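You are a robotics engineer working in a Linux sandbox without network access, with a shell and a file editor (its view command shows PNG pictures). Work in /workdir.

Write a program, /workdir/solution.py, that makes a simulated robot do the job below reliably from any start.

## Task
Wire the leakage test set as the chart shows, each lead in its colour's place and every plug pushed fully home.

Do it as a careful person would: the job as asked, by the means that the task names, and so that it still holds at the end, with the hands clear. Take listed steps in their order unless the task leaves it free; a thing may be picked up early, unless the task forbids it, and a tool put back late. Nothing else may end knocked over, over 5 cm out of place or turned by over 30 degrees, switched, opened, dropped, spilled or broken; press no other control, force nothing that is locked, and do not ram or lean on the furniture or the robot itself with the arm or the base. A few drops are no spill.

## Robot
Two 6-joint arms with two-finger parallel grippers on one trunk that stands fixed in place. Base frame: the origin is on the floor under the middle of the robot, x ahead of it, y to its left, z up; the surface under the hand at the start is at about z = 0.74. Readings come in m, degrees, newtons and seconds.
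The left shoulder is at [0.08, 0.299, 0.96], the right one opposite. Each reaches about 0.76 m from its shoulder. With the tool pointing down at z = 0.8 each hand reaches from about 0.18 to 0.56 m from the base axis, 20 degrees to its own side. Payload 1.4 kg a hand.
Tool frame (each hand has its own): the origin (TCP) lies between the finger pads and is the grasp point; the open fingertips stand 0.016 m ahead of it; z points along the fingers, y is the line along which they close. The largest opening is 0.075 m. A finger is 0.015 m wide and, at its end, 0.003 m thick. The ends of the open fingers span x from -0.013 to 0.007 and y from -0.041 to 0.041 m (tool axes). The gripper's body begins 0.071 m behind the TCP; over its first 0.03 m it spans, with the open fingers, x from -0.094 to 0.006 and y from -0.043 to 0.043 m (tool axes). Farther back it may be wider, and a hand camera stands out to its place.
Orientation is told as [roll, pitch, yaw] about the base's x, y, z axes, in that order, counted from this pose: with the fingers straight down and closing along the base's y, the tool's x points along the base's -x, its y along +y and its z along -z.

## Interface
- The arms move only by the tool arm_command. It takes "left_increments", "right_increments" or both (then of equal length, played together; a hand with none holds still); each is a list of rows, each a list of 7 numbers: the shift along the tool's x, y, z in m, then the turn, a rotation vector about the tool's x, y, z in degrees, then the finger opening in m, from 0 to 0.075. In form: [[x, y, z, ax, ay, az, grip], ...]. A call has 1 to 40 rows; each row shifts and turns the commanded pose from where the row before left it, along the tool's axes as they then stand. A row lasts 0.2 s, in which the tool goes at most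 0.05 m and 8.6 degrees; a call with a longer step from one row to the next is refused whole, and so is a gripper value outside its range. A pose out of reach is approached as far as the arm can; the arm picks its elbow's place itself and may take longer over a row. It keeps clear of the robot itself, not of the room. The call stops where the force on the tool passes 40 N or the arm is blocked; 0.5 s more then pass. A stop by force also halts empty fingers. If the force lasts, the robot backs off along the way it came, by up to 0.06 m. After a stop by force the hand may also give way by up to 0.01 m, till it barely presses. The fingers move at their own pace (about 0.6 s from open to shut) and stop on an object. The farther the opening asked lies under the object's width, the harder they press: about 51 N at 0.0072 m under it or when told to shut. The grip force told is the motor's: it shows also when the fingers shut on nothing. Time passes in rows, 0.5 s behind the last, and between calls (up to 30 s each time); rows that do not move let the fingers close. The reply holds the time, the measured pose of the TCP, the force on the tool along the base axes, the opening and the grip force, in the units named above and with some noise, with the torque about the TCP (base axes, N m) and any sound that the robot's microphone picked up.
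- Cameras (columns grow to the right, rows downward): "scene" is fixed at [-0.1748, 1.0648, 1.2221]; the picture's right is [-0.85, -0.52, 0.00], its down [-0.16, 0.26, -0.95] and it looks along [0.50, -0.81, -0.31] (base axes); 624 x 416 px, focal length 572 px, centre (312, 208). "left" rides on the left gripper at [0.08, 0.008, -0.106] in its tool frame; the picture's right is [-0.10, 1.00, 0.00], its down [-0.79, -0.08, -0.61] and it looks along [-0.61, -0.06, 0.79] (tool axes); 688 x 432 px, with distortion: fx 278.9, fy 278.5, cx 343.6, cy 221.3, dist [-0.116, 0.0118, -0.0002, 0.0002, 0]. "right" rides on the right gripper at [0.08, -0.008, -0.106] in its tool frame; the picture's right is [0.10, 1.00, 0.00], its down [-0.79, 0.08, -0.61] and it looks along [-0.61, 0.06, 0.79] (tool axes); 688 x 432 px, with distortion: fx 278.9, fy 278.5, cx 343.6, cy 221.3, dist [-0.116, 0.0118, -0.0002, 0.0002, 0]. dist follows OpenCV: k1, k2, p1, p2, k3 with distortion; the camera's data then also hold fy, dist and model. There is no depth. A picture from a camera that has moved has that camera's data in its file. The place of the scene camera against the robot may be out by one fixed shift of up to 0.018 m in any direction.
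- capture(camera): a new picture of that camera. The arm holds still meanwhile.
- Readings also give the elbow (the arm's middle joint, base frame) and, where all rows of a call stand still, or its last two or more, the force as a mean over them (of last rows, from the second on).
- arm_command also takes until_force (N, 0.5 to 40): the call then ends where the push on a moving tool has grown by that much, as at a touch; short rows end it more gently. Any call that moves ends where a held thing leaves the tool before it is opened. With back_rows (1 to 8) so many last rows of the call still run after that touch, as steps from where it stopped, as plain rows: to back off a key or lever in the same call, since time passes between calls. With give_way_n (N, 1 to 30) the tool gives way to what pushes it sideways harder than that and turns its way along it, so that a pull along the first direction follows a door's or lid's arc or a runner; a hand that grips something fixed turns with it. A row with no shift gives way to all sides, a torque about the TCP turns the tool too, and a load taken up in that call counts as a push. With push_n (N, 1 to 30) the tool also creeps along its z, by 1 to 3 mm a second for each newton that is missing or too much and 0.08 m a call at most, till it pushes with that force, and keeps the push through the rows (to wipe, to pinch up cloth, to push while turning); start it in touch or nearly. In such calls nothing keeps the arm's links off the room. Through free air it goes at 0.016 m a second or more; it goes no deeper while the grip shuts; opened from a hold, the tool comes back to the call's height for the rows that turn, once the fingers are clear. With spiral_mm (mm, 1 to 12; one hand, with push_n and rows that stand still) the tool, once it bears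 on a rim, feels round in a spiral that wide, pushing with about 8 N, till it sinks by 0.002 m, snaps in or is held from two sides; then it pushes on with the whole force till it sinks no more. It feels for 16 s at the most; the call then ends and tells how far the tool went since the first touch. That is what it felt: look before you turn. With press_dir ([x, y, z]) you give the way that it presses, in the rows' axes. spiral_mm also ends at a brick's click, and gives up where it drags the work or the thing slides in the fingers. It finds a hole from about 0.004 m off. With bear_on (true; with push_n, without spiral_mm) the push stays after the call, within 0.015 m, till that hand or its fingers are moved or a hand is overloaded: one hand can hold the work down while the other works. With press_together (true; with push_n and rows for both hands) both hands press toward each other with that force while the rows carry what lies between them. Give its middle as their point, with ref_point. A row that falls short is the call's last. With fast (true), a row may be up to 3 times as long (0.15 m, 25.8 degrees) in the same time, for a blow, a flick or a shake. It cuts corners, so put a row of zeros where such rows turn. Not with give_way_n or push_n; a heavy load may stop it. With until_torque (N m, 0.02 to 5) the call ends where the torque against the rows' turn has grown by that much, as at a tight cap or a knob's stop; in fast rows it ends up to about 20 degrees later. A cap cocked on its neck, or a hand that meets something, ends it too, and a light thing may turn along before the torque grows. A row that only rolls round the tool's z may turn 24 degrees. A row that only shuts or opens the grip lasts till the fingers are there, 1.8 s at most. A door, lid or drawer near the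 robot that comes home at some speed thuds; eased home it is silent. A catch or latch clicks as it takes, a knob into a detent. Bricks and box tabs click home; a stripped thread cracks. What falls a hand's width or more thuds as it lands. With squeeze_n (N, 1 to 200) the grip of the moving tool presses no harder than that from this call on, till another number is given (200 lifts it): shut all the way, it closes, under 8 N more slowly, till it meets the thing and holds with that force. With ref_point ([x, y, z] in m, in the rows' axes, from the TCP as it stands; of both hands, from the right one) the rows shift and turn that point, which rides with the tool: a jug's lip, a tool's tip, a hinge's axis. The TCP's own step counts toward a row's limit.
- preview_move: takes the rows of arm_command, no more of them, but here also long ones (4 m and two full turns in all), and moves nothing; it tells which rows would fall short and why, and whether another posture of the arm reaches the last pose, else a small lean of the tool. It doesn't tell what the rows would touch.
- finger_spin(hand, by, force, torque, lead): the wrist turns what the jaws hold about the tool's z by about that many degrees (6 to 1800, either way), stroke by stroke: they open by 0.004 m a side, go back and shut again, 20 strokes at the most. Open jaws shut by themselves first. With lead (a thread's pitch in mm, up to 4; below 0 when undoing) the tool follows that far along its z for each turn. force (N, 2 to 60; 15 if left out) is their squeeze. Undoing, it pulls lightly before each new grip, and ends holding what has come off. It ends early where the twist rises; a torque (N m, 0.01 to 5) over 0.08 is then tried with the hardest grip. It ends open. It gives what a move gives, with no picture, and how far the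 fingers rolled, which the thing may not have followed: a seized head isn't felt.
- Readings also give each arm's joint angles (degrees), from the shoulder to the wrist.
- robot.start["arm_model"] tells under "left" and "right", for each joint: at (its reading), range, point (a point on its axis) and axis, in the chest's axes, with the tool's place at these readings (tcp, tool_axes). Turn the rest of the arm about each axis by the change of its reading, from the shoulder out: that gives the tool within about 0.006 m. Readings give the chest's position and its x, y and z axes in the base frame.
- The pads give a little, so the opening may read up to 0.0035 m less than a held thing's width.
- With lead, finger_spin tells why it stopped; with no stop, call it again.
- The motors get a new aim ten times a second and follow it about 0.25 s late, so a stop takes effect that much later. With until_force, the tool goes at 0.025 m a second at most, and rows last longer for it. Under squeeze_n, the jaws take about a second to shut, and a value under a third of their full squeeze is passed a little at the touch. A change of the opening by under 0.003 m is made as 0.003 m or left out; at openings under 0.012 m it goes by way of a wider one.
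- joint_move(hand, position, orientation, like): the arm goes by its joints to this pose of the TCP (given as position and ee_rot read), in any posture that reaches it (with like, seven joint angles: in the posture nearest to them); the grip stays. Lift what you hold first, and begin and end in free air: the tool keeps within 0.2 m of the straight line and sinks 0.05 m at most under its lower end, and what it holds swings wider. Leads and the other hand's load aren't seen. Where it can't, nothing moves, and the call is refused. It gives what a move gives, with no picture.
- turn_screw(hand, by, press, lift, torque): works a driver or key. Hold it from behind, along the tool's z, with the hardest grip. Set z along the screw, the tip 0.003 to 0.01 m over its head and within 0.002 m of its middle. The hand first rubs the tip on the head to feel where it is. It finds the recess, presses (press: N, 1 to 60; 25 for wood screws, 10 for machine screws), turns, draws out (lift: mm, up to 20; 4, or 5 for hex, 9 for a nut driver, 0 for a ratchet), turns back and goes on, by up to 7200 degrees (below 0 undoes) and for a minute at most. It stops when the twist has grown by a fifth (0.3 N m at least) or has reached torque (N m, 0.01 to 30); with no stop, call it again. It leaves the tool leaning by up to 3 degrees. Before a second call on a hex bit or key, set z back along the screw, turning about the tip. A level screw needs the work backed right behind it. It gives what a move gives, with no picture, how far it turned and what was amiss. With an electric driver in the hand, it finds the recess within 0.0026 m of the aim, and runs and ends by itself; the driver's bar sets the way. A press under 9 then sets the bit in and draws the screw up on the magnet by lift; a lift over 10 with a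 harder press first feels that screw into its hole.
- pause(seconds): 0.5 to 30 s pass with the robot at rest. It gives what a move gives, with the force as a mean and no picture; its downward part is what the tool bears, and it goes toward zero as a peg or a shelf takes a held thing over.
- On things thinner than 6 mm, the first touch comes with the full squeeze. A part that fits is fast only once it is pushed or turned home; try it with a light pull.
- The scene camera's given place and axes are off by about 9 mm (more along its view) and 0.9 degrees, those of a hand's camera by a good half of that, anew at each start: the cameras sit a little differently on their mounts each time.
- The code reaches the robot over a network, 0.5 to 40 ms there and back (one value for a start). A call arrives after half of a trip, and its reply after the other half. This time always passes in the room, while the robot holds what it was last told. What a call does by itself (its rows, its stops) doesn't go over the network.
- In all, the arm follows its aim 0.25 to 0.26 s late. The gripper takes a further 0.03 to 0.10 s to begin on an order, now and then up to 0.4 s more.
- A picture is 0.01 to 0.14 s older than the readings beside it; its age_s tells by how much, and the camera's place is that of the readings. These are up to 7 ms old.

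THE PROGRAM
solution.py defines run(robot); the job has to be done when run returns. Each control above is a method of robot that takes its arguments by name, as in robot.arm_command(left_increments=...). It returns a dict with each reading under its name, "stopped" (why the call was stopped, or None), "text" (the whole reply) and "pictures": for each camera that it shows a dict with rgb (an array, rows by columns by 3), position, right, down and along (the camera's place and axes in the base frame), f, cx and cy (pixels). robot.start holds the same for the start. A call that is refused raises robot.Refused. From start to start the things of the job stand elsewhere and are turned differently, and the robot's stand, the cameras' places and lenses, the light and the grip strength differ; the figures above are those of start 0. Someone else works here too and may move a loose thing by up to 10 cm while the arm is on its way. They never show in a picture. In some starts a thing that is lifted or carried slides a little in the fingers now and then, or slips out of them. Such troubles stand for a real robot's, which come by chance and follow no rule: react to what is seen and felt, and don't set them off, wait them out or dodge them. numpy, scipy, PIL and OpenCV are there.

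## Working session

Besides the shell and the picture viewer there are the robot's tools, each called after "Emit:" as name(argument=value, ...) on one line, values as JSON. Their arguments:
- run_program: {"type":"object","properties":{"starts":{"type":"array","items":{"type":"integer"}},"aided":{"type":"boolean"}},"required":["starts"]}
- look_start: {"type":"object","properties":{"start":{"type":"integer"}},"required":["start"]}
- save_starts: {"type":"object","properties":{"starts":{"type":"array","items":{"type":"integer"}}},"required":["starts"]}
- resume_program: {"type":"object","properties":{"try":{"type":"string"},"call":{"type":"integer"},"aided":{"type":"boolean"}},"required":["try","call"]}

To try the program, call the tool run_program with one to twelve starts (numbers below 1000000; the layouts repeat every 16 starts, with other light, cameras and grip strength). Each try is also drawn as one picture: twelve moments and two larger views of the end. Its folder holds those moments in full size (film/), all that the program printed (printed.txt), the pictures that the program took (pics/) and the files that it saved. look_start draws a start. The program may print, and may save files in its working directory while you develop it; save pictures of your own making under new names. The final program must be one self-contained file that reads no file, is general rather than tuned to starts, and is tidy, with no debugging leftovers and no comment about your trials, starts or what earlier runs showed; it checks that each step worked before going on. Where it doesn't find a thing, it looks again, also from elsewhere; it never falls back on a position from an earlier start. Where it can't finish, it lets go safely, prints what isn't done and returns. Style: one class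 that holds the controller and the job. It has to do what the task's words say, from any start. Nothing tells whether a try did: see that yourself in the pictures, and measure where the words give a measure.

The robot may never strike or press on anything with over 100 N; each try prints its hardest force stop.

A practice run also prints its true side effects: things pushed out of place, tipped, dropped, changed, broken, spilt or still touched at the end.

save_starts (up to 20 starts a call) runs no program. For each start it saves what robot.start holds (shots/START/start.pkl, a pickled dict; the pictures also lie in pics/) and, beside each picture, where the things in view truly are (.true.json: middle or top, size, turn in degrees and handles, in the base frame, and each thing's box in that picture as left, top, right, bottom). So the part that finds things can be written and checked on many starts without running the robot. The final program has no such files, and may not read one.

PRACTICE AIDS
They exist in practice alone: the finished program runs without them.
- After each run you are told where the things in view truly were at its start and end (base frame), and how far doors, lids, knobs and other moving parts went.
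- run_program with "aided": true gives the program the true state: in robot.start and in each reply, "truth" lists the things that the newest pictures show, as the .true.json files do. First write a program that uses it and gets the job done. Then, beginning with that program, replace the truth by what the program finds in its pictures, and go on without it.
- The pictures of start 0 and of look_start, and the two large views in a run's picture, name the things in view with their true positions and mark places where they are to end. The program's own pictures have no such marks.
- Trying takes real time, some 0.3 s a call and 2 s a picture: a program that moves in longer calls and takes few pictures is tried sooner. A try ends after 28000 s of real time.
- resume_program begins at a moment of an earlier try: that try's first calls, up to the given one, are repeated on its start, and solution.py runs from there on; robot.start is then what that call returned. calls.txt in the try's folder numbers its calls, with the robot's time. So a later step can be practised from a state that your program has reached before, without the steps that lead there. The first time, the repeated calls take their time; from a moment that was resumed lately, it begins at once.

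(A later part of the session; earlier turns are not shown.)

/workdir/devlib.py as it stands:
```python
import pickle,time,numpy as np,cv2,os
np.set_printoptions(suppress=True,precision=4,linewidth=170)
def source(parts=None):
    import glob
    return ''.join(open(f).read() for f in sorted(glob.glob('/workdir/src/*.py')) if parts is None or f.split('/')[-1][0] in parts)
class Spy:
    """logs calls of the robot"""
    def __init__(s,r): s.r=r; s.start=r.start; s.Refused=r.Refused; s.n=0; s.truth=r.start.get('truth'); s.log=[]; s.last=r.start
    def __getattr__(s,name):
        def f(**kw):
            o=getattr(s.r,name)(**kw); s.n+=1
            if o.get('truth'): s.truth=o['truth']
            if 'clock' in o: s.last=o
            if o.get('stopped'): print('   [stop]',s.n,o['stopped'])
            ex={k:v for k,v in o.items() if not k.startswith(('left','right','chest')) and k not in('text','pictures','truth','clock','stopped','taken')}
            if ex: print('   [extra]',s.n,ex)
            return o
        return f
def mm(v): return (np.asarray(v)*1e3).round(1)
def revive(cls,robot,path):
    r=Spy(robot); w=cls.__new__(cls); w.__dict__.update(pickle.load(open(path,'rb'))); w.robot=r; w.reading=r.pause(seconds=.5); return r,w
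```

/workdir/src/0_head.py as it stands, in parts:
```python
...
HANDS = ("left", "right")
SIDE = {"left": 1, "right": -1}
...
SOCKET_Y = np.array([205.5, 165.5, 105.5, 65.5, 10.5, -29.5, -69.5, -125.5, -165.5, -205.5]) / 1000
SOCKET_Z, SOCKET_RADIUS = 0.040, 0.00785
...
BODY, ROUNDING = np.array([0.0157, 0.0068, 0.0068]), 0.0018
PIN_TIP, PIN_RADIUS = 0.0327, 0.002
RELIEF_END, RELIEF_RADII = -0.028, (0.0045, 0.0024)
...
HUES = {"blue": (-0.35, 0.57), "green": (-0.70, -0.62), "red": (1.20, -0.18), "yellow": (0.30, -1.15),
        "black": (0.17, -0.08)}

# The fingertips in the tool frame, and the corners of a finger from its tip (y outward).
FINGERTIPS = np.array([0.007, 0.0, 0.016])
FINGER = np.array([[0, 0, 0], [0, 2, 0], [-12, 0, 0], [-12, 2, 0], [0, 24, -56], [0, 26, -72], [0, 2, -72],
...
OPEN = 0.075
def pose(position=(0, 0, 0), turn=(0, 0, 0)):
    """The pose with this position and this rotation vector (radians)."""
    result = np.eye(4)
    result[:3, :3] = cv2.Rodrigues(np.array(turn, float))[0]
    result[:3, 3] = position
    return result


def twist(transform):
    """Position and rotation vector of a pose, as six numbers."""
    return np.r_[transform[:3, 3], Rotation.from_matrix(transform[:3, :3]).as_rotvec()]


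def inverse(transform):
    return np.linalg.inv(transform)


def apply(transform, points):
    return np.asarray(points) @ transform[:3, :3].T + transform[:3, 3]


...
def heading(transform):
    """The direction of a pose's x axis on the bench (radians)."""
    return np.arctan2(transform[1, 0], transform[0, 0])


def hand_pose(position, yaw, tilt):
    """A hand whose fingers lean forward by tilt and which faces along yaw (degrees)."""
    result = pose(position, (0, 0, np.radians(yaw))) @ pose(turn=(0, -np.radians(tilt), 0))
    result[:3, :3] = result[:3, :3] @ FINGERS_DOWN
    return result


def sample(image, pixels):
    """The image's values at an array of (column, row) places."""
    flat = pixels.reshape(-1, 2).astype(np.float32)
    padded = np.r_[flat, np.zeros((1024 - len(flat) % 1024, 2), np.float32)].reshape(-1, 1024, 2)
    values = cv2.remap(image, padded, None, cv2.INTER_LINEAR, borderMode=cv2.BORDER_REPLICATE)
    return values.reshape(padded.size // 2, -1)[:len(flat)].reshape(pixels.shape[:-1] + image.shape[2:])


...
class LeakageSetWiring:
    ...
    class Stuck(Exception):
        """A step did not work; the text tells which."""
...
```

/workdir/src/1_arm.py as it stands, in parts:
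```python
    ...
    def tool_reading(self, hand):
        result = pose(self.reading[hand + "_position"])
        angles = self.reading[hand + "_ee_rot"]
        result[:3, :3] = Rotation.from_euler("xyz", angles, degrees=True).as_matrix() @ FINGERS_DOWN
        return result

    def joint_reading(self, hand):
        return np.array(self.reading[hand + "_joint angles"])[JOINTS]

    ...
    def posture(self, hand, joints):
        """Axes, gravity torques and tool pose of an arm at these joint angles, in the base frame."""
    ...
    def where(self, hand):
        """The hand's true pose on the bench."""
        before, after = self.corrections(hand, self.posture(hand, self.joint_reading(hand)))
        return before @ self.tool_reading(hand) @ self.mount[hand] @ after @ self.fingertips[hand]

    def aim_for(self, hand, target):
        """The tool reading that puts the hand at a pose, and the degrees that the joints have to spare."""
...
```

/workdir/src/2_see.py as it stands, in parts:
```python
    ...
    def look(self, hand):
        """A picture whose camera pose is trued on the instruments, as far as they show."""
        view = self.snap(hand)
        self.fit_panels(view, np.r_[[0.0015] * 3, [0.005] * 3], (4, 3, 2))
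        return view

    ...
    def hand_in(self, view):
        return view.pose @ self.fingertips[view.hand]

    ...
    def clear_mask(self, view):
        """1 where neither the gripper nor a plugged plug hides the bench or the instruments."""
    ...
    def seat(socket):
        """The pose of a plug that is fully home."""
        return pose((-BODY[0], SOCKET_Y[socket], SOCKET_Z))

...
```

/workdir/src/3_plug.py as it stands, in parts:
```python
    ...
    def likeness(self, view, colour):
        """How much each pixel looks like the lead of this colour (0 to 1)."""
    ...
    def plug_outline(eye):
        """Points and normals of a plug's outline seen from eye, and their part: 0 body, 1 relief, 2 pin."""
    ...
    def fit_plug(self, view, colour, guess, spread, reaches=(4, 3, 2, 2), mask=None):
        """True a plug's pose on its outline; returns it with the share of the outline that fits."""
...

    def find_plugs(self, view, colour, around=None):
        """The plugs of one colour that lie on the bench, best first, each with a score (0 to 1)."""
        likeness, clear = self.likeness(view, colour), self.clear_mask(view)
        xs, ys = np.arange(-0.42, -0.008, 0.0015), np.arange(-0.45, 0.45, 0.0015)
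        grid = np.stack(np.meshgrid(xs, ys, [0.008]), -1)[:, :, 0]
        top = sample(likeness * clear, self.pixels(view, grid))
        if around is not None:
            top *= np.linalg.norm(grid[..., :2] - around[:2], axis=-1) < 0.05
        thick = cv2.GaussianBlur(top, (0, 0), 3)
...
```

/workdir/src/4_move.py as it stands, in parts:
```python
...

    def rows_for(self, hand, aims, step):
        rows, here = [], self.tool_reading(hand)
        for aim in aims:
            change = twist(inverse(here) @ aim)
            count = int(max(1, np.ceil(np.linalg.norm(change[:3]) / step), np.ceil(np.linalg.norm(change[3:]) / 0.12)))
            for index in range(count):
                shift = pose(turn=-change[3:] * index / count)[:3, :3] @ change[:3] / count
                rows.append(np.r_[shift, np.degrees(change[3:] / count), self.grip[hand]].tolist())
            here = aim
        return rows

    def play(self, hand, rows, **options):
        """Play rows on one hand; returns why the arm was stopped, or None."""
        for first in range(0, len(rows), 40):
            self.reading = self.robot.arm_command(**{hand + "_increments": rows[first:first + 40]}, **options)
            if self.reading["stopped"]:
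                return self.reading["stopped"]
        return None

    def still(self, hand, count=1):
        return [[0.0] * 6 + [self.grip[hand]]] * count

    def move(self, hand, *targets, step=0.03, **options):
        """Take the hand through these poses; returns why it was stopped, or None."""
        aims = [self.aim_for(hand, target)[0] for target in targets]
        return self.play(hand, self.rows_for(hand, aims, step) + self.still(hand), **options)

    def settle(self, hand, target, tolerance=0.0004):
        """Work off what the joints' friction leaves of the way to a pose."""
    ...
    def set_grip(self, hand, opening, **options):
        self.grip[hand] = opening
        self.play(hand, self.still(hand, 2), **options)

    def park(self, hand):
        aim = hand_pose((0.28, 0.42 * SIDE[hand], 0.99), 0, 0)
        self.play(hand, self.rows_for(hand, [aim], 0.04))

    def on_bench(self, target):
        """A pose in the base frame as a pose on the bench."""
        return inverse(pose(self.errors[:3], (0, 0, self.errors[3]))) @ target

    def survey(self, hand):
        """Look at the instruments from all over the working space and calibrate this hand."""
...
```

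View /workdir/v/m.png

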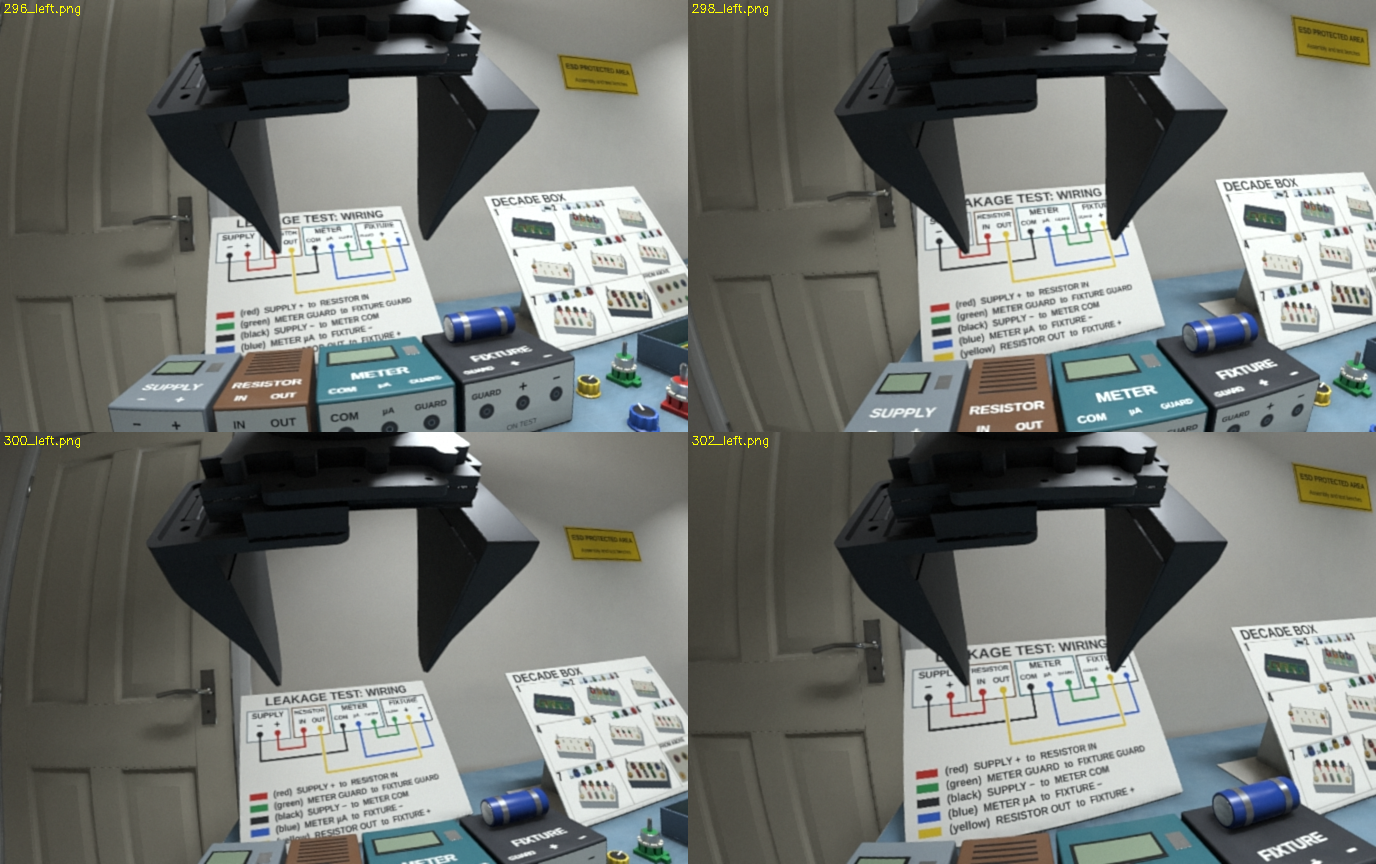

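```bash
cd /workdir; python3 - <<'E'
s=open('src/3_plug.py').read()
i=s.index("    def find_plugs(")
s=s[:i]+'''    def plug_match(self, view, colour, plug, shifts=np.zeros((1, 3))):
        """How well a plug's shape fits the colour at each shift of this pose, and how much of it shows."""
        points, normals, kinds = self.plug_outline(apply(inverse(plug), view.pose[:3, 3]))
        inside = np.array(list(itertools.product(np.linspace(-0.8, 0.8, 5), (-0.6, 0.6), (-0.6, 0.6)))) * BODY
        ends = np.outer([-0.020, -0.024, -0.028, -0.032, 0.027, 0.030, 0.033, 0.036], [1, 0, 0])
        places = apply(plug, np.vstack([inside, ends, (points + 0.0025 * normals)[kinds < 2]]))
        pixels = self.pixels(view, places + shifts[:, None])
        shown = sample(self.clear_mask(view), pixels)
        values = shown * sample(self.likeness(view, colour), pixels) + (1 - shown) * 0.45
        body, tail, pin, rim = (part.mean(1) for part in np.split(values, len(inside) + np.array([0, 4, 8]), 1))
        return 0.75 * (body - rim) + 0.25 * (tail - pin), shown.mean(1)

    def cable_match(self, view, colour, plug):
        """How well a thin line of this colour runs on behind a plug, and how much of that way shows."""
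        lengths = np.arange(1, 19) * 0.003
        bends = np.array(list(itertools.product(np.linspace(-0.4, 0.4, 9), np.linspace(-30, 30, 21))))
        angles = heading(plug) + bends[:, :1] + bends[:, 1:] * lengths
        along = np.stack([np.cos(angles), np.sin(angles), 0 * angles], -1)
        paths = apply(plug, [RELIEF_END, 0, 0]) - np.cumsum(0.003 * along, 1)
        paths[..., 2] = 0.003 + 0.004 * np.exp(-lengths / 0.02)
        pixels = self.pixels(view, paths + np.array([0, -0.007, 0.007])[:, None, None, None] * np.cross([0, 0, 1], along))
        shown = sample(self.clear_mask(view), pixels[0])
        middle, left, right = sample(self.likeness(view, colour), pixels)
        ridge = (shown * (middle - np.maximum(left, right))).sum(1) / np.maximum(shown.sum(1), 8)
        return ridge.max(), shown[ridge.argmax()].mean()

    def plug_guesses(self, view, colour):
        """Poses at which plugs of one colour may lie, from one picture."""
        grid = np.stack(np.meshgrid(np.arange(-0.42, -0.004, 0.0015), np.arange(-0.48, 0.48, 0.0015), [0.008]), -1)[:, :, 0]
        top = sample(self.likeness(view, colour) * self.clear_mask(view), self.pixels(view, grid))
        thick = cv2.GaussianBlur(top, (0, 0), 3)
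        peaks = (thick == cv2.dilate(thick, np.ones((11, 11)))) & (thick > 0.45) & (thick < 0.97)
        shifts = np.array(list(itertools.product(*[np.arange(-0.009, 0.0091, 0.003)] * 2, [0])))
        yaws, guesses = np.radians(np.arange(0, 360, 12)), []
        for x, y, _ in grid[peaks][np.argsort(-thick[peaks])][:14]:
            scores = np.array([self.plug_match(view, colour, pose((x, y, BODY[2]), (0, 0, yaw)), shifts)[0] for yaw in yaws])
            turn, shift = np.unravel_index(scores.argmax(), scores.shape)
            if scores.max() > 0.3:
                lying = pose(shifts[shift] + (x, y, BODY[2]), (0, 0, yaws[turn]))
                for start in (lying, lying @ pose((-0.004, 0, 0), (0, 0, np.pi))):
                    guesses.append(self.fit_plug(view, colour, start, LYING)[0])
        return guesses

    def plug_score(self, views, colour, plug):
        """How surely a plug of this colour lies at this pose with its cable behind it (0 to 1)."""
        parts = []
        for matcher in (self.plug_match, self.cable_match):
            values, shown = np.array([np.ravel(matcher(view, colour, plug)) for view in views]).T
            parts.append(max(0, values @ shown ** 3 / max((shown ** 3).sum(), 0.7)))
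        return parts[0] ** 0.6 * parts[1] ** 0.4

    def find_plugs(self, views, colour):
        """The plugs of one colour that lie on the bench, the surest first."""
        found = [SimpleNamespace(colour=colour, pose=guess, score=self.plug_score(views, colour, guess))
                 for view in views for guess in self.plug_guesses(view, colour)]
        found.sort(key=lambda plug: -plug.score)
        return [plug for index, plug in enumerate(found) if plug.score > 0.3 and all(
            np.linalg.norm(plug.pose[:3, 3] - other.pose[:3, 3]) > 0.013 for other in found[:index])]

    # ---------------------------------------------------------------- the chart

    def chart_colours(self, view):
        """The colours of the chart's ten socket dots from left to right, or None."""
        wall = np.stack(np.meshgrid([0.25], np.arange(0.4, -0.3, -0.001), np.arange(0.4, 0.0, -0.001)), -1)[:, 0]
        picture = sample(view.rgb, self.pixels(view, wall.transpose(1, 0, 2))) + 5
        shade = picture / cv2.GaussianBlur(cv2.morphologyEx(picture, cv2.MORPH_CLOSE, np.ones((21, 21))), (0, 0), 3)
        ink = cv2.morphologyEx(1 - shade.min(2), cv2.MORPH_OPEN, cv2.getStructuringElement(cv2.MORPH_ELLIPSE, (7, 7)))
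        blobs = cv2.GaussianBlur(ink, (0, 0), 2) - cv2.GaussianBlur(ink, (0, 0), 6)
        rows, columns = np.nonzero((blobs == cv2.dilate(blobs, np.ones((11, 11)))) & (blobs > 0.08))
        dots = np.c_[columns, rows][np.argsort(-blobs[rows, columns])[:150]].astype(float)
        shares = ((SOCKET_Y[0] - SOCKET_Y) / (SOCKET_Y[0] - SOCKET_Y[-1]))[:, None]
        readings = []
        for first, last in itertools.permutations(dots, 2):
            span = last - first
            if not 120 < span[0] < 500 or abs(span[1]) > 0.15 * span[0]:
                continue
            misses = np.linalg.norm(((first + shares * span)[:, None] - dots) * [1, 3], axis=2) / span[0]
            if misses.min(1).max() < 0.035:
                tints = sample(cv2.GaussianBlur(shade, (0, 0), 1), dots[misses.argmin(1)])
                names = [min(INKS, key=lambda name: np.linalg.norm(np.log(tint / INKS[name]))) for tint in tints]
                if all(names.count(name) == 2 for name in INKS):
                    readings.append((misses.min(1).sum(), names))
        return min(readings)[1] if readings else None
'''
open('src/3_plug.py','w').write(s)
s=open('src/0_head.py').read()
s=s.replace('''
# The fingertips in''','''
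# The chart's inks, as shares of its white.
INKS = {"black": (0.25, 0.25, 0.25), "red": (0.75, 0.25, 0.25), "green": (0.25, 0.62, 0.35),
        "blue": (0.25, 0.40, 0.80), "yellow": (0.95, 0.78, 0.28)}

# How far a plug may be from where it is expected (m, radians): lying on the bench, and in the fingers.
LYING = (0.01, 0.01, 0.0006, 0.03, 0.03, 0.3)
HELD = (0.003, 0.0007, 0.002, 0.02, 0.08, 0.02)

# The stiffness of the arms' joints (N m per radian), and the lean of the fingers on a plug (degrees).
STIFFNESS = np.array([250.0, 300.0, 200.0, 14.0, 12.0, 8.0])
TILT = 28

# The fingertips in''')
open('src/0_head.py','w').write(s)
E
cat > src/5_job.py <<'E'

    # ---------------------------------------------------------------- finding the way

    def use(self, hand):
        """Make room for this hand."""
        if self.working not in (None, hand):
            self.park(self.working)
        self.working = hand

    def travel(self, hand, target, height=0.1, step=0.03):
        """Go to a pose by way of a height at which the fingers pass over plugs and cables."""
        start = self.where(hand)
        way = [pose((0, 0, max(0, height - end[2, 3]))) @ end for end in (start, target)]
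        if np.linalg.norm(twist(inverse(start) @ target)[3:]) > 1.6:
            way.insert(1, hand_pose((way[0][:3, 3] + way[1][:3, 3]) / 2, 0, TILT))
        return self.move(hand, *way, target, step=step)

    def spare(self, hand, target):
        """The degrees that the joints have to spare at a pose and a little above and beyond it."""
        return min(self.aim_for(hand, pose(shift) @ target)[1] for shift in ((0.012, 0, 0), (0, 0, 0.06)))

    def middle(self):
        """The y on the bench that lies straight ahead of the robot."""
        return self.on_bench(pose((0.4, 0, 0)))[1, 3]

    def overview(self, hand, y):
        """Two pictures from above of the bench around this y."""
        self.use(hand)
        self.set_grip(hand, OPEN)
        views = []
        for x, aside in ((-0.19, -0.03), (-0.12, 0.04)):
            reachable = SIDE[hand] * max(SIDE[hand] * (y - self.middle()), -0.03) + self.middle()
            self.travel(hand, hand_pose((x, reachable + aside * SIDE[hand], 0.15), 0, 3), step=0.04)
            views.append(self.look(hand))
        return views

    def read_chart(self):
        for hand in (self.working, *HANDS):
            self.use(hand)
            readings = []
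            for x, y, z, tilt in ((-0.04, 0.03, 0.26, 58), (0.0, 0.08, 0.27, 56), (-0.1, 0.0, 0.26, 60), (-0.06, 0.12, 0.3, 55)):
                target = hand_pose((x, y, z), 0, tilt)
                if self.spare(hand, target) > 5:
                    self.travel(hand, target, step=0.04)
                    readings.append(self.chart_colours(self.snap(hand)))
                    if readings[-1] and readings.count(readings[-1]) == 2:
                        return readings[-1]
        raise self.Stuck("the chart cannot be read")

    # ---------------------------------------------------------------- taking a plug

    @staticmethod
    def grasp_on(plug, x=-0.013, height=0.002, tilt=TILT):
        return hand_pose(np.r_[apply(plug, [x, 0, 0])[:2], height], np.degrees(heading(plug)), tilt)

    def as_seen(self, view, target):
        """The pose to ask for so that the hand truly gets to the target, going by its last picture."""
        return self.where(view.hand) @ inverse(self.hand_in(view)) @ target

    def holds_plug(self, hand):
        return abs(self.reading[hand + "_finger_gap"] - 2 * BODY[1]) < 0.0022

    def see_held(self, view, colour, held):
        """The plug's pose in the hand as this picture shows it, and the share of its outline that fits."""
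        plug, share = self.fit_plug(view, colour, self.hand_in(view) @ held, HELD, (6, 4, 3, 2),
                                    np.ones(view.rgb.shape[:2], np.float32))
        return inverse(self.hand_in(view)) @ plug, share

    def pick(self, hand, plug):
        """Take a plug off the bench; returns its pose in the hand, or None."""
        self.use(hand)
        self.grip[hand] = 0.028
        self.travel(hand, pose((0, 0, 0.04)) @ self.grasp_on(plug.pose))
        view = self.look(hand)
        lying, share = self.fit_plug(view, plug.colour, plug.pose, LYING, (8, 5, 3, 2))
        self.note("hover", plug.colour, lying, share)
        if share < 0.35:
            return None
        grasp = self.as_seen(view, self.grasp_on(lying))
        self.move(hand, pose((0, 0, 0.018)) @ grasp, step=0.01)
        self.settle(hand, pose((0, 0, 0.018)) @ grasp, 0.001)
        self.move(hand, pose((0, 0, 0.001)) @ grasp, step=0.006)
        self.settle(hand, grasp, 0.0008)
        self.set_grip(hand, 0.0)
        view = self.look(hand)
        held = inverse(self.grasp_on(pose((0, 0, BODY[2])), height=self.hand_in(view)[2, 3])) @ pose((0, 0, BODY[2]))
        held, share = self.see_held(view, plug.colour, held)
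        self.note("shut", plug.colour, self.hand_in(view) @ held, share)
        if self.holds_plug(hand):
            return held
        self.set_grip(hand, 0.028)
        self.move(hand, pose((0, 0, 0.06)) @ self.where(hand), step=0.015)
        return None

    def lay_down(self, hand, held, spot):
        """Put the held plug on the bench at this pose."""
        target = spot @ inverse(held)
        self.travel(hand, pose((0, 0, 0.012)) @ target, 0.075, 0.015)
        self.settle(hand, pose((0, 0, 0.001)) @ target, 0.001)
        self.set_grip(hand, 0.026)
        self.move(hand, pose((0, 0, 0.06)) @ self.where(hand), step=0.015)

    def clutter(self, views, points):
        """How much any lead covers these places on the bench (0 to 1)."""
        total = weight = 0
        for view in views:
            pixels = self.pixels(view, points)
            shown = sample(self.clear_mask(view), pixels)
            total = total + shown * np.max([sample(self.likeness(view, colour), pixels) for colour in HUES], 0)
            weight = weight + shown
        return (total + 0.02) / (weight + 0.1)

    def free_spot(self, views, hands, near):
        """A pose on the bench for a plug, clear of the leads, that these hands reach."""
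        patch = np.array(list(itertools.product(np.arange(-0.036, 0.037, 0.003), np.arange(-0.021, 0.022, 0.003), [0.003])))
        spots = np.array(list(itertools.product(np.arange(-0.2, -0.07, 0.01), np.arange(-0.2, 0.2, 0.01), [0])))
        cost = self.clutter(views, spots[:, None] + patch).mean(1) + 0.2 * np.linalg.norm(spots[:, :2] - near, axis=1)
        for x, y, _ in spots[np.argsort(cost)]:
            spot = pose((x, y, BODY[2]))
            if (len(hands) == 1 or abs(y - self.middle()) < 0.1) and all(self.spare(hand, self.grasp_on(spot)) > 10 for hand in hands):
                return spot
        raise self.Stuck("there is no place to put a plug down")

    # ---------------------------------------------------------------- plugging in

    def line_up(self, hand, colour, socket, held, offset):
        """Bring the pin's tip just before its socket; returns the plug's pose in the hand and the gap."""
        for _ in range(7):
            view = self.look(hand)
            held, share = self.see_held(view, colour, held)
            self.note("near", colour, self.hand_in(view) @ held, share)
            if not self.holds_plug(hand):
                return None, None
            miss = apply(self.hand_in(view) @ held, [PIN_TIP, 0, 0]) - [0, SOCKET_Y[socket], SOCKET_Z] - offset
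            if miss[0] > -0.006 and np.linalg.norm(miss[1:]) < 0.0007:
                break
            target = self.as_seen(view, pose(offset + [BODY[0] - PIN_TIP - 0.004, 0, 0]) @ self.seat(socket) @ inverse(held))
            self.move(hand, target, step=0.008)
            self.settle(hand, target)
        return held, -miss[0]

    def press(self, hand, gap):
        """Push the held plug straight in, ever harder; returns how deep its pin went and whether it snapped.
        The soft joints are wound up so that their force acts along the pin alone."""
        start, origin = self.posture(hand, self.joint_reading(hand)), self.where(hand)[0, 3]
        bench = pose(turn=(0, 0, self.errors[3]))[:3, :3]
        point = start.tool[:3, 3] + bench @ [0.02, 0, -0.008]
        jacobian = np.c_[np.cross(start.axes, point - start.points), start.axes].T
        command, aside, snapped = start.tool, np.array([0.0, 0.0, -1.0]), False

        def lean(travel, force):
            nonlocal command, snapped
            joints = np.linalg.solve(jacobian, np.r_[bench[:, 0] * travel, 0, 0, 0])
            joints += jacobian[:3].T @ bench @ (aside * min(1, force / 6) + [force, 0, 0]) / STIFFNESS
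            aim = self.posture(hand, start.joints + np.degrees(joints)).tool
            stopped = self.play(hand, self.rows_between(hand, command, aim, 0.012) + self.still(hand, 3))
            command = self.posture(hand, self.joint_reading(hand)).tool if stopped else aim
            snapped |= "snap" in str(self.reading.get("heard"))
            print("   lean", round(force, 1), round((self.where(hand)[0, 3] - origin - gap) * 1e3, 1), self.reading.get(hand + "_mean force"), aside.round(1), snapped)
            return self.where(hand)[0, 3] - origin - gap, stopped

        for force in (0, 2.5, 5):
            depth, stopped = lean(gap + 0.003, force)
        if depth > 0.003:
            for force in np.arange(7.5, 23, 2.0):
                home = snapped
                aside[1:] += 0.5 * (bench.T @ self.reading[hand + "_ft_force"])[1:]
                depth, stopped = lean(gap + depth, force)
                if home or stopped:
                    break
        lean(gap + depth - 0.0015, 1.0) if depth > 0.008 else lean(0, 0)
        return depth, snapped

    def insert(self, hand, colour, socket, held):
        """Take the held plug to its socket and push it home; returns whether the hand is rid of it there."""
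        before = pose((BODY[0] - PIN_TIP - 0.02, 0, 0)) @ self.seat(socket)
        self.travel(hand, before @ inverse(held), 0.075, 0.015)
        for dy, dz in ((0, 0), (0, 0), (0, 2), (0, -2), (2, 0), (-2, 0)):
            held, gap = self.line_up(hand, colour, socket, held, np.array([0, dy, dz]) / 1000)
            if held is None:
                return False
            depth, snapped = self.press(hand, gap)
            self.note("pressed", colour, self.where(hand) @ held, depth)
            if depth > 0.008:
                self.set_grip(hand, 0.024)
                self.move(hand, pose((-0.004, 0, 0.0)) @ self.where(hand), pose((-0.01, 0, 0.06)) @ self.where(hand), step=0.012)
                self.plugged[socket] = colour
                return True
        return False

    # ---------------------------------------------------------------- the job

    def at_socket(self, socket):
        return self.seat(socket) @ inverse(inverse(self.grasp_on(pose((0, 0, BODY[2])))) @ pose((0, 0, BODY[2])))

    def wire_one(self, colour):
        """Plug in one more plug of this lead, or bring it nearer to that."""
        y = self.last_seen[colour]
        views = self.overview("left" if y > self.middle() else "right", y)
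        sockets = [socket for socket in range(10) if self.chart[socket] == colour and socket not in self.plugged]
        plugs = self.find_plugs(views, colour)
        for plug in plugs:
            self.note("found", colour, plug.pose, plug.score)
        plugs = plugs[:len(sockets)]
        if not plugs:
            raise self.Stuck("no %s plug" % colour)
        plug, socket = min(itertools.product(plugs, sockets), key=lambda pair: abs(pair[0].pose[1, 3] - SOCKET_Y[pair[1]]))
        self.last_seen[colour] = np.mean([other.pose[1, 3] for other in plugs if other is not plug] or [y])
        takes = {hand: self.spare(hand, self.grasp_on(plug.pose)) for hand in HANDS}
        puts = {hand: self.spare(hand, self.at_socket(socket)) for hand in HANDS}
        hand = max(HANDS, key=lambda hand: min(takes[hand], puts[hand]))
        direct = min(takes[hand], puts[hand]) > 8
        print(colour, socket, takes, puts)
        if not direct:
            hand = max(HANDS, key=takes.get)
            if takes[hand] < 4:
                raise self.Stuck("the %s plug is out of reach" % colour)
            views = self.overview(hand, self.middle())
            spot = self.free_spot(views, {hand, max(HANDS, key=puts.get)}, (-0.1, self.middle()))
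        held = self.pick(hand, plug)
        if held is None:
            return
        if direct:
            self.insert(hand, colour, socket, held)
        else:
            self.lay_down(hand, held, spot)
            self.last_seen[colour] = spot[1, 3]

    def prepare(self):
        self.working = "left"
        for hand in ("right", "left"):
            self.use(hand)
            self.survey(hand)
        self.chart = self.read_chart()
        self.last_seen = {"blue": 0.2, "black": 0.1, "green": 0.0, "red": -0.1, "yellow": -0.2}
E
python3 - <<'E'
s=open('/workdir/src/4_move.py').read()
i=s.index("    def rows_for"); j=s.index("    def play")
s=s[:i]+'''    def rows_between(self, hand, here, aim, step):
        """Rows that take the commanded pose straight from one tool pose to another."""
        change = twist(inverse(here) @ aim)
        count = int(max(1, np.ceil(np.linalg.norm(change[:3]) / step), np.ceil(np.linalg.norm(change[3:]) / 0.12)))
        shifts = [pose(turn=-change[3:] * index / count)[:3, :3] @ change[:3] / count for index in range(count)]
        return [np.r_[shift, np.degrees(change[3:] / count), self.grip[hand]].tolist() for shift in shifts]

    def rows_for(self, hand, aims, step):
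        starts = [self.tool_reading(hand)] + aims
        return [row for here, aim in zip(starts, aims) for row in self.rows_between(hand, here, aim, step)]

'''+s[j:]
s=s.replace('''        aim = hand_pose((0.28, 0.42 * SIDE[hand], 0.99), 0, 0)
        self.play(hand, self.rows_for(hand, [aim], 0.04))''','''        here = self.tool_reading(hand)
        way = [pose((0, 0, max(0, 0.9 - here[2, 3]))) @ here, hand_pose((0.28, 0.42 * SIDE[hand], 0.99), 0, 0)]
        self.play(hand, self.rows_for(hand, way, 0.04))''')
open('/workdir/src/4_move.py','w').write(s)
E
cat >> devlib.py <<'E'
def dev_class(G):
    """subclass that logs views and compares with the truth"""
    B=G['LeakageSetWiring']; apply=G['apply']; heading=G['heading']
    class Dev(B):
        views=[]
        def snap(s,hand):
            v=B.snap(s,hand); Dev.views.append((v,s.robot.n,dict(s.plugged),s.robot.truth,s.fingertips[hand])); return v
        def origin(s):
            return np.array([min((.49,.54),key=lambda x:abs(x-s.errors[0])),min((-.022,.028,.078,.128),key=lambda y:abs(y-s.errors[1])),.74])
        def note(s,tag,colour,p,val):
            t=''
            T=[t for t in (s.robot.truth or []) if t['name']==colour+' banana plug']
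            if T:
                c=apply(p,[.0085,0,0]); k=min(T,key=lambda t:np.linalg.norm(t['centre']-s.origin()-c))
                t=' err %s %.0f tilt %s'%(mm(c-(k['centre']-s.origin())),(np.degrees(heading(p))-k['yaw']-90+180)%360-180,k['tilt'])
            print(' %s %s n%d p%d %s h%.0f p%.1f q%.3f gap%.1f%s'%(tag,colour,s.robot.n,len(Dev.views)-1,mm(p[:3,3]),np.degrees(heading(p)),np.degrees(np.arcsin(p[2,0])),val,1e3*s.reading[s.working+'_finger_gap'],t))
        def save(s,name='state.pkl'):
            pickle.dump({k:v for k,v in s.__dict__.items() if k not in('robot','reading')},open(name,'wb'))
        def dump(s):
            s.save('end.pkl')
            pickle.dump([dict(hand=v.hand,pose=v.pose,gap=v.gap,n=n,plugged=p,truth=t,tips=f,lens={k:x for k,x in v.lens.items() if k!='rgb'}) for v,n,p,t,f in Dev.views],open('views.pkl','wb'))
    return Dev
E
sed -i "s/if ex: print/ex={k:v for k,v in ex.items() if not k.startswith('stop')}\n            if ex: print/" devlib.py
cat > solution.py <<'E'
import sys,traceback; sys.path.insert(0,'/workdir')
from devlib import *
exec(source())
def run(robot):
    r=Spy(robot); w=dev_class(globals())(r)
    try:
        w.prepare(); print(w.chart,r.n); w.save()
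        for c in ('green','red','black','yellow','blue'):
            for k in range(5):
                if list(w.plugged.values()).count(c)<2: w.wire_one(c); w.save('state%d.pkl'%r.n)
        w.overview('left',0.05); w.park('left')
    except Exception: traceback.print_exc(file=sys.stdout)
    w.dump(); print('\n'*40,w.plugged)
E
```

```text
(no output)
```

Emit:
run_program(starts=[1], aided=true)

```text
start 1: the program ran to its end; ended at 939 s after 810 calls; force stops 8, the hardest at 60 N; side effects: none; picture: runs/009_start1/film.png
truly, at the start (base frame, m): blue test lead middle [0.349, 0.356, 0.743]; blue banana plug middle [0.469, 0.356, 0.747], turned -102.0 degrees; blue banana plug middle [0.46, 0.311, 0.747], turned -102.0 degrees; black test lead middle [0.353, 0.21, 0.743]; black banana plug middle [0.466, 0.249, 0.747], turned -82.0 degrees; black banana plug middle [0.473, 0.204, 0.747], turned -82.0 degrees; green test lead middle [0.375, 0.12, 0.743]; green banana plug middle [0.491, 0.15, 0.747], turned -86.0 degrees; green banana plug middle [0.494, 0.104, 0.747], turned -86.0 degrees; red test lead middle [0.297, 0.001, 0.745]; red banana plug middle [0.398, 0.066, 0.747], turned -66.0 degrees; red banana plug middle [0.416, 0.022, 0.747], turned -72.0 degrees; yellow test lead middle [0.332, 0.001, 0.743]; yellow banana plug middle [0.444, -0.042, 0.747], turned -122.0 degrees; yellow banana plug middle [0.42, -0.081, 0.747], turned -121.0 degrees; dial panel middle [0.38, -0.388, 0.768], turned -90.0 degrees
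truly, at the end (base frame, m): blue test lead middle [0.402, 0.204, 0.756]; blue banana plug middle [0.472, 0.361, 0.747], turned -40.0 degrees; blue banana plug middle [0.523, 0.099, 0.78], turned -92.0 degrees; black test lead middle [0.379, 0.262, 0.745]; black banana plug middle [0.481, 0.332, 0.747], turned 124.0 degrees; black banana plug middle [0.467, 0.191, 0.749], turned 55.0 degrees; green test lead middle [0.418, 0.14, 0.751]; green banana plug middle [0.519, 0.138, 0.747], turned -125.0 degrees; green banana plug middle [0.526, 0.058, 0.78], turned -91.0 degrees; red test lead middle [0.419, 0.256, 0.773]; red banana plug middle [0.529, 0.233, 0.78], turned -91.0 degrees; red banana plug middle [0.525, 0.292, 0.779], turned -87.0 degrees; yellow test lead middle [0.429, 0.068, 0.765]; yellow banana plug middle [0.526, -0.037, 0.78], turned -92.0 degrees; yellow banana plug middle [0.507, 0.198, 0.747], turned 43.0 degrees; dial panel middle [0.38, -0.388, 0.768], turned -90.0 degrees
ear blue n732 p120 [-53.3 -30.2  36.9] h-0 p-0.7 q0.789 gap12.6 err [ 3.2 -0.3 -1.2] -0 tilt 88
 near blue n742 p121 [-36.8 -30.4  39. ] h-0 p0.6 q0.807 gap12.6 err [ 2.7 -0.4 -1.9] -1 tilt 88
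 near blue n752 p122 [-37.5 -30.   40.3] h-0 p1.0 q0.789 gap12.6 err [ 3.   0.  -1.5] -1 tilt 88
 near blue n761 p123 [-36.9 -28.   40. ] h-0 p0.6 q0.842 gap12.6 err [ 1.6 -0.  -0.9] -2 tilt 87
 near blue n771 p124 [-36.7 -30.1  40.6] h-0 p0.5 q0.754 gap12.6 err [ 1.8 -0.2 -1.3] -2 tilt 87
 near blue n781 p125 [-37.  -30.7  41. ] h0 p0.5 q0.754 gap12.6 err [ 1.5 -0.7 -1. ] -2 tilt 86
 near blue n791 p126 [-36.9 -30.1  40.1] h0 p0.2 q0.789 gap12.6 err [ 1.6 -0.1 -0.8] -2 tilt 86
   lean 0 3.2 [-3.28, 0.99, 1.16] [ 0.  0. -1.] False
   lean 2.5 6.3 [-2.09, -0.18, 1.12] [ 0.  0. -1.] False
   lean 5 7.6 [-2.27, -0.93, -0.24] [ 0.  0. -1.] False
   lean 7.5 9.5 [-9.8, 0.63, 0.21] [ 0.  -0.2 -1.3] False
   lean 9.5 10.8 [-13.45, 1.2, -0.55] [ 0.   0.5 -1.4] False
   lean 11.5 12.8 [-14.77, 0.43, -0.94] [ 0.   1.1 -2. ] False
   lean 13.5 13.7 [-12.14, -1.67, 2.27] [ 0.   0.9 -2.8] False
   lean 15.5 14.6 [-18.92, 1.08, 0.04] [ 0.  -0.3 -1.9] False
   lean 17.5 15.3 [-17.12, -1.16, 1.43] [ 0.   0.4 -2.4] False
   lean 19.5 16.0 [-16.65, -1.13, -0.26] [ 0.  -0.8 -1.4] False
   lean 21.5 17.0 [-19.75, -0.17, -0.76] [ 0.  -1.4 -1. ] False
   lean 1.0 10.3 [-2.33, -0.1, 4.29] [ 0.  -1.4 -1. ] False
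 pressed blue n803 p126 [-23.2 -29.5  39.7] h-0 p-0.8 q0.017 gap12.6 err [ 1.3  1.5 -1.5] -1 tilt 86
 found blue n810 p128 [-174.   133.4    6.8] h-139 p0.0 q0.630 gap75.0 err [-112.4 -105.2   -0.2] 171 tilt 90
 found blue n810 p128 [-156.7  153.6    6.8] h-147 p-0.0 q0.624 gap75.0 err [-95.8 -84.1  -0.2] 163 tilt 90
 found blue n810 p128 [-114.6  189.6    6.8] h49 p-0.1 q0.595 gap75.0 err [-41.  -37.   -0.2] -1 tilt 90
 found blue n810 p128 [-130.5  -19.5    6.8] h-48 p0.0 q0.327 gap75.0 err [-107.8    3.2  -33.2] -46 tilt 89
blue 9 {'left': np.float64(-24.075095495645996), 'right': -90.0} {'left': -90.0, 'right': np.float64(53.23617258878774)}
Traceback (most recent call last):
  File "solution.py", line 10, in run
    if list(w.plugged.values()).count(c)<2: w.wire_one(c); w.save('state%d.pkl'%r.n)
                                            ~~~~~~~~~~^^^
  File "<string>", line 960, in wire_one
<run_path>.LeakageSetWiring.Stuck: the blue plug is out of reach








































 {6: 'green', 7: 'green', 2: 'red', 1: 'red', 8: 'yellow', 3: 'yellow', 5: 'blue'}
```

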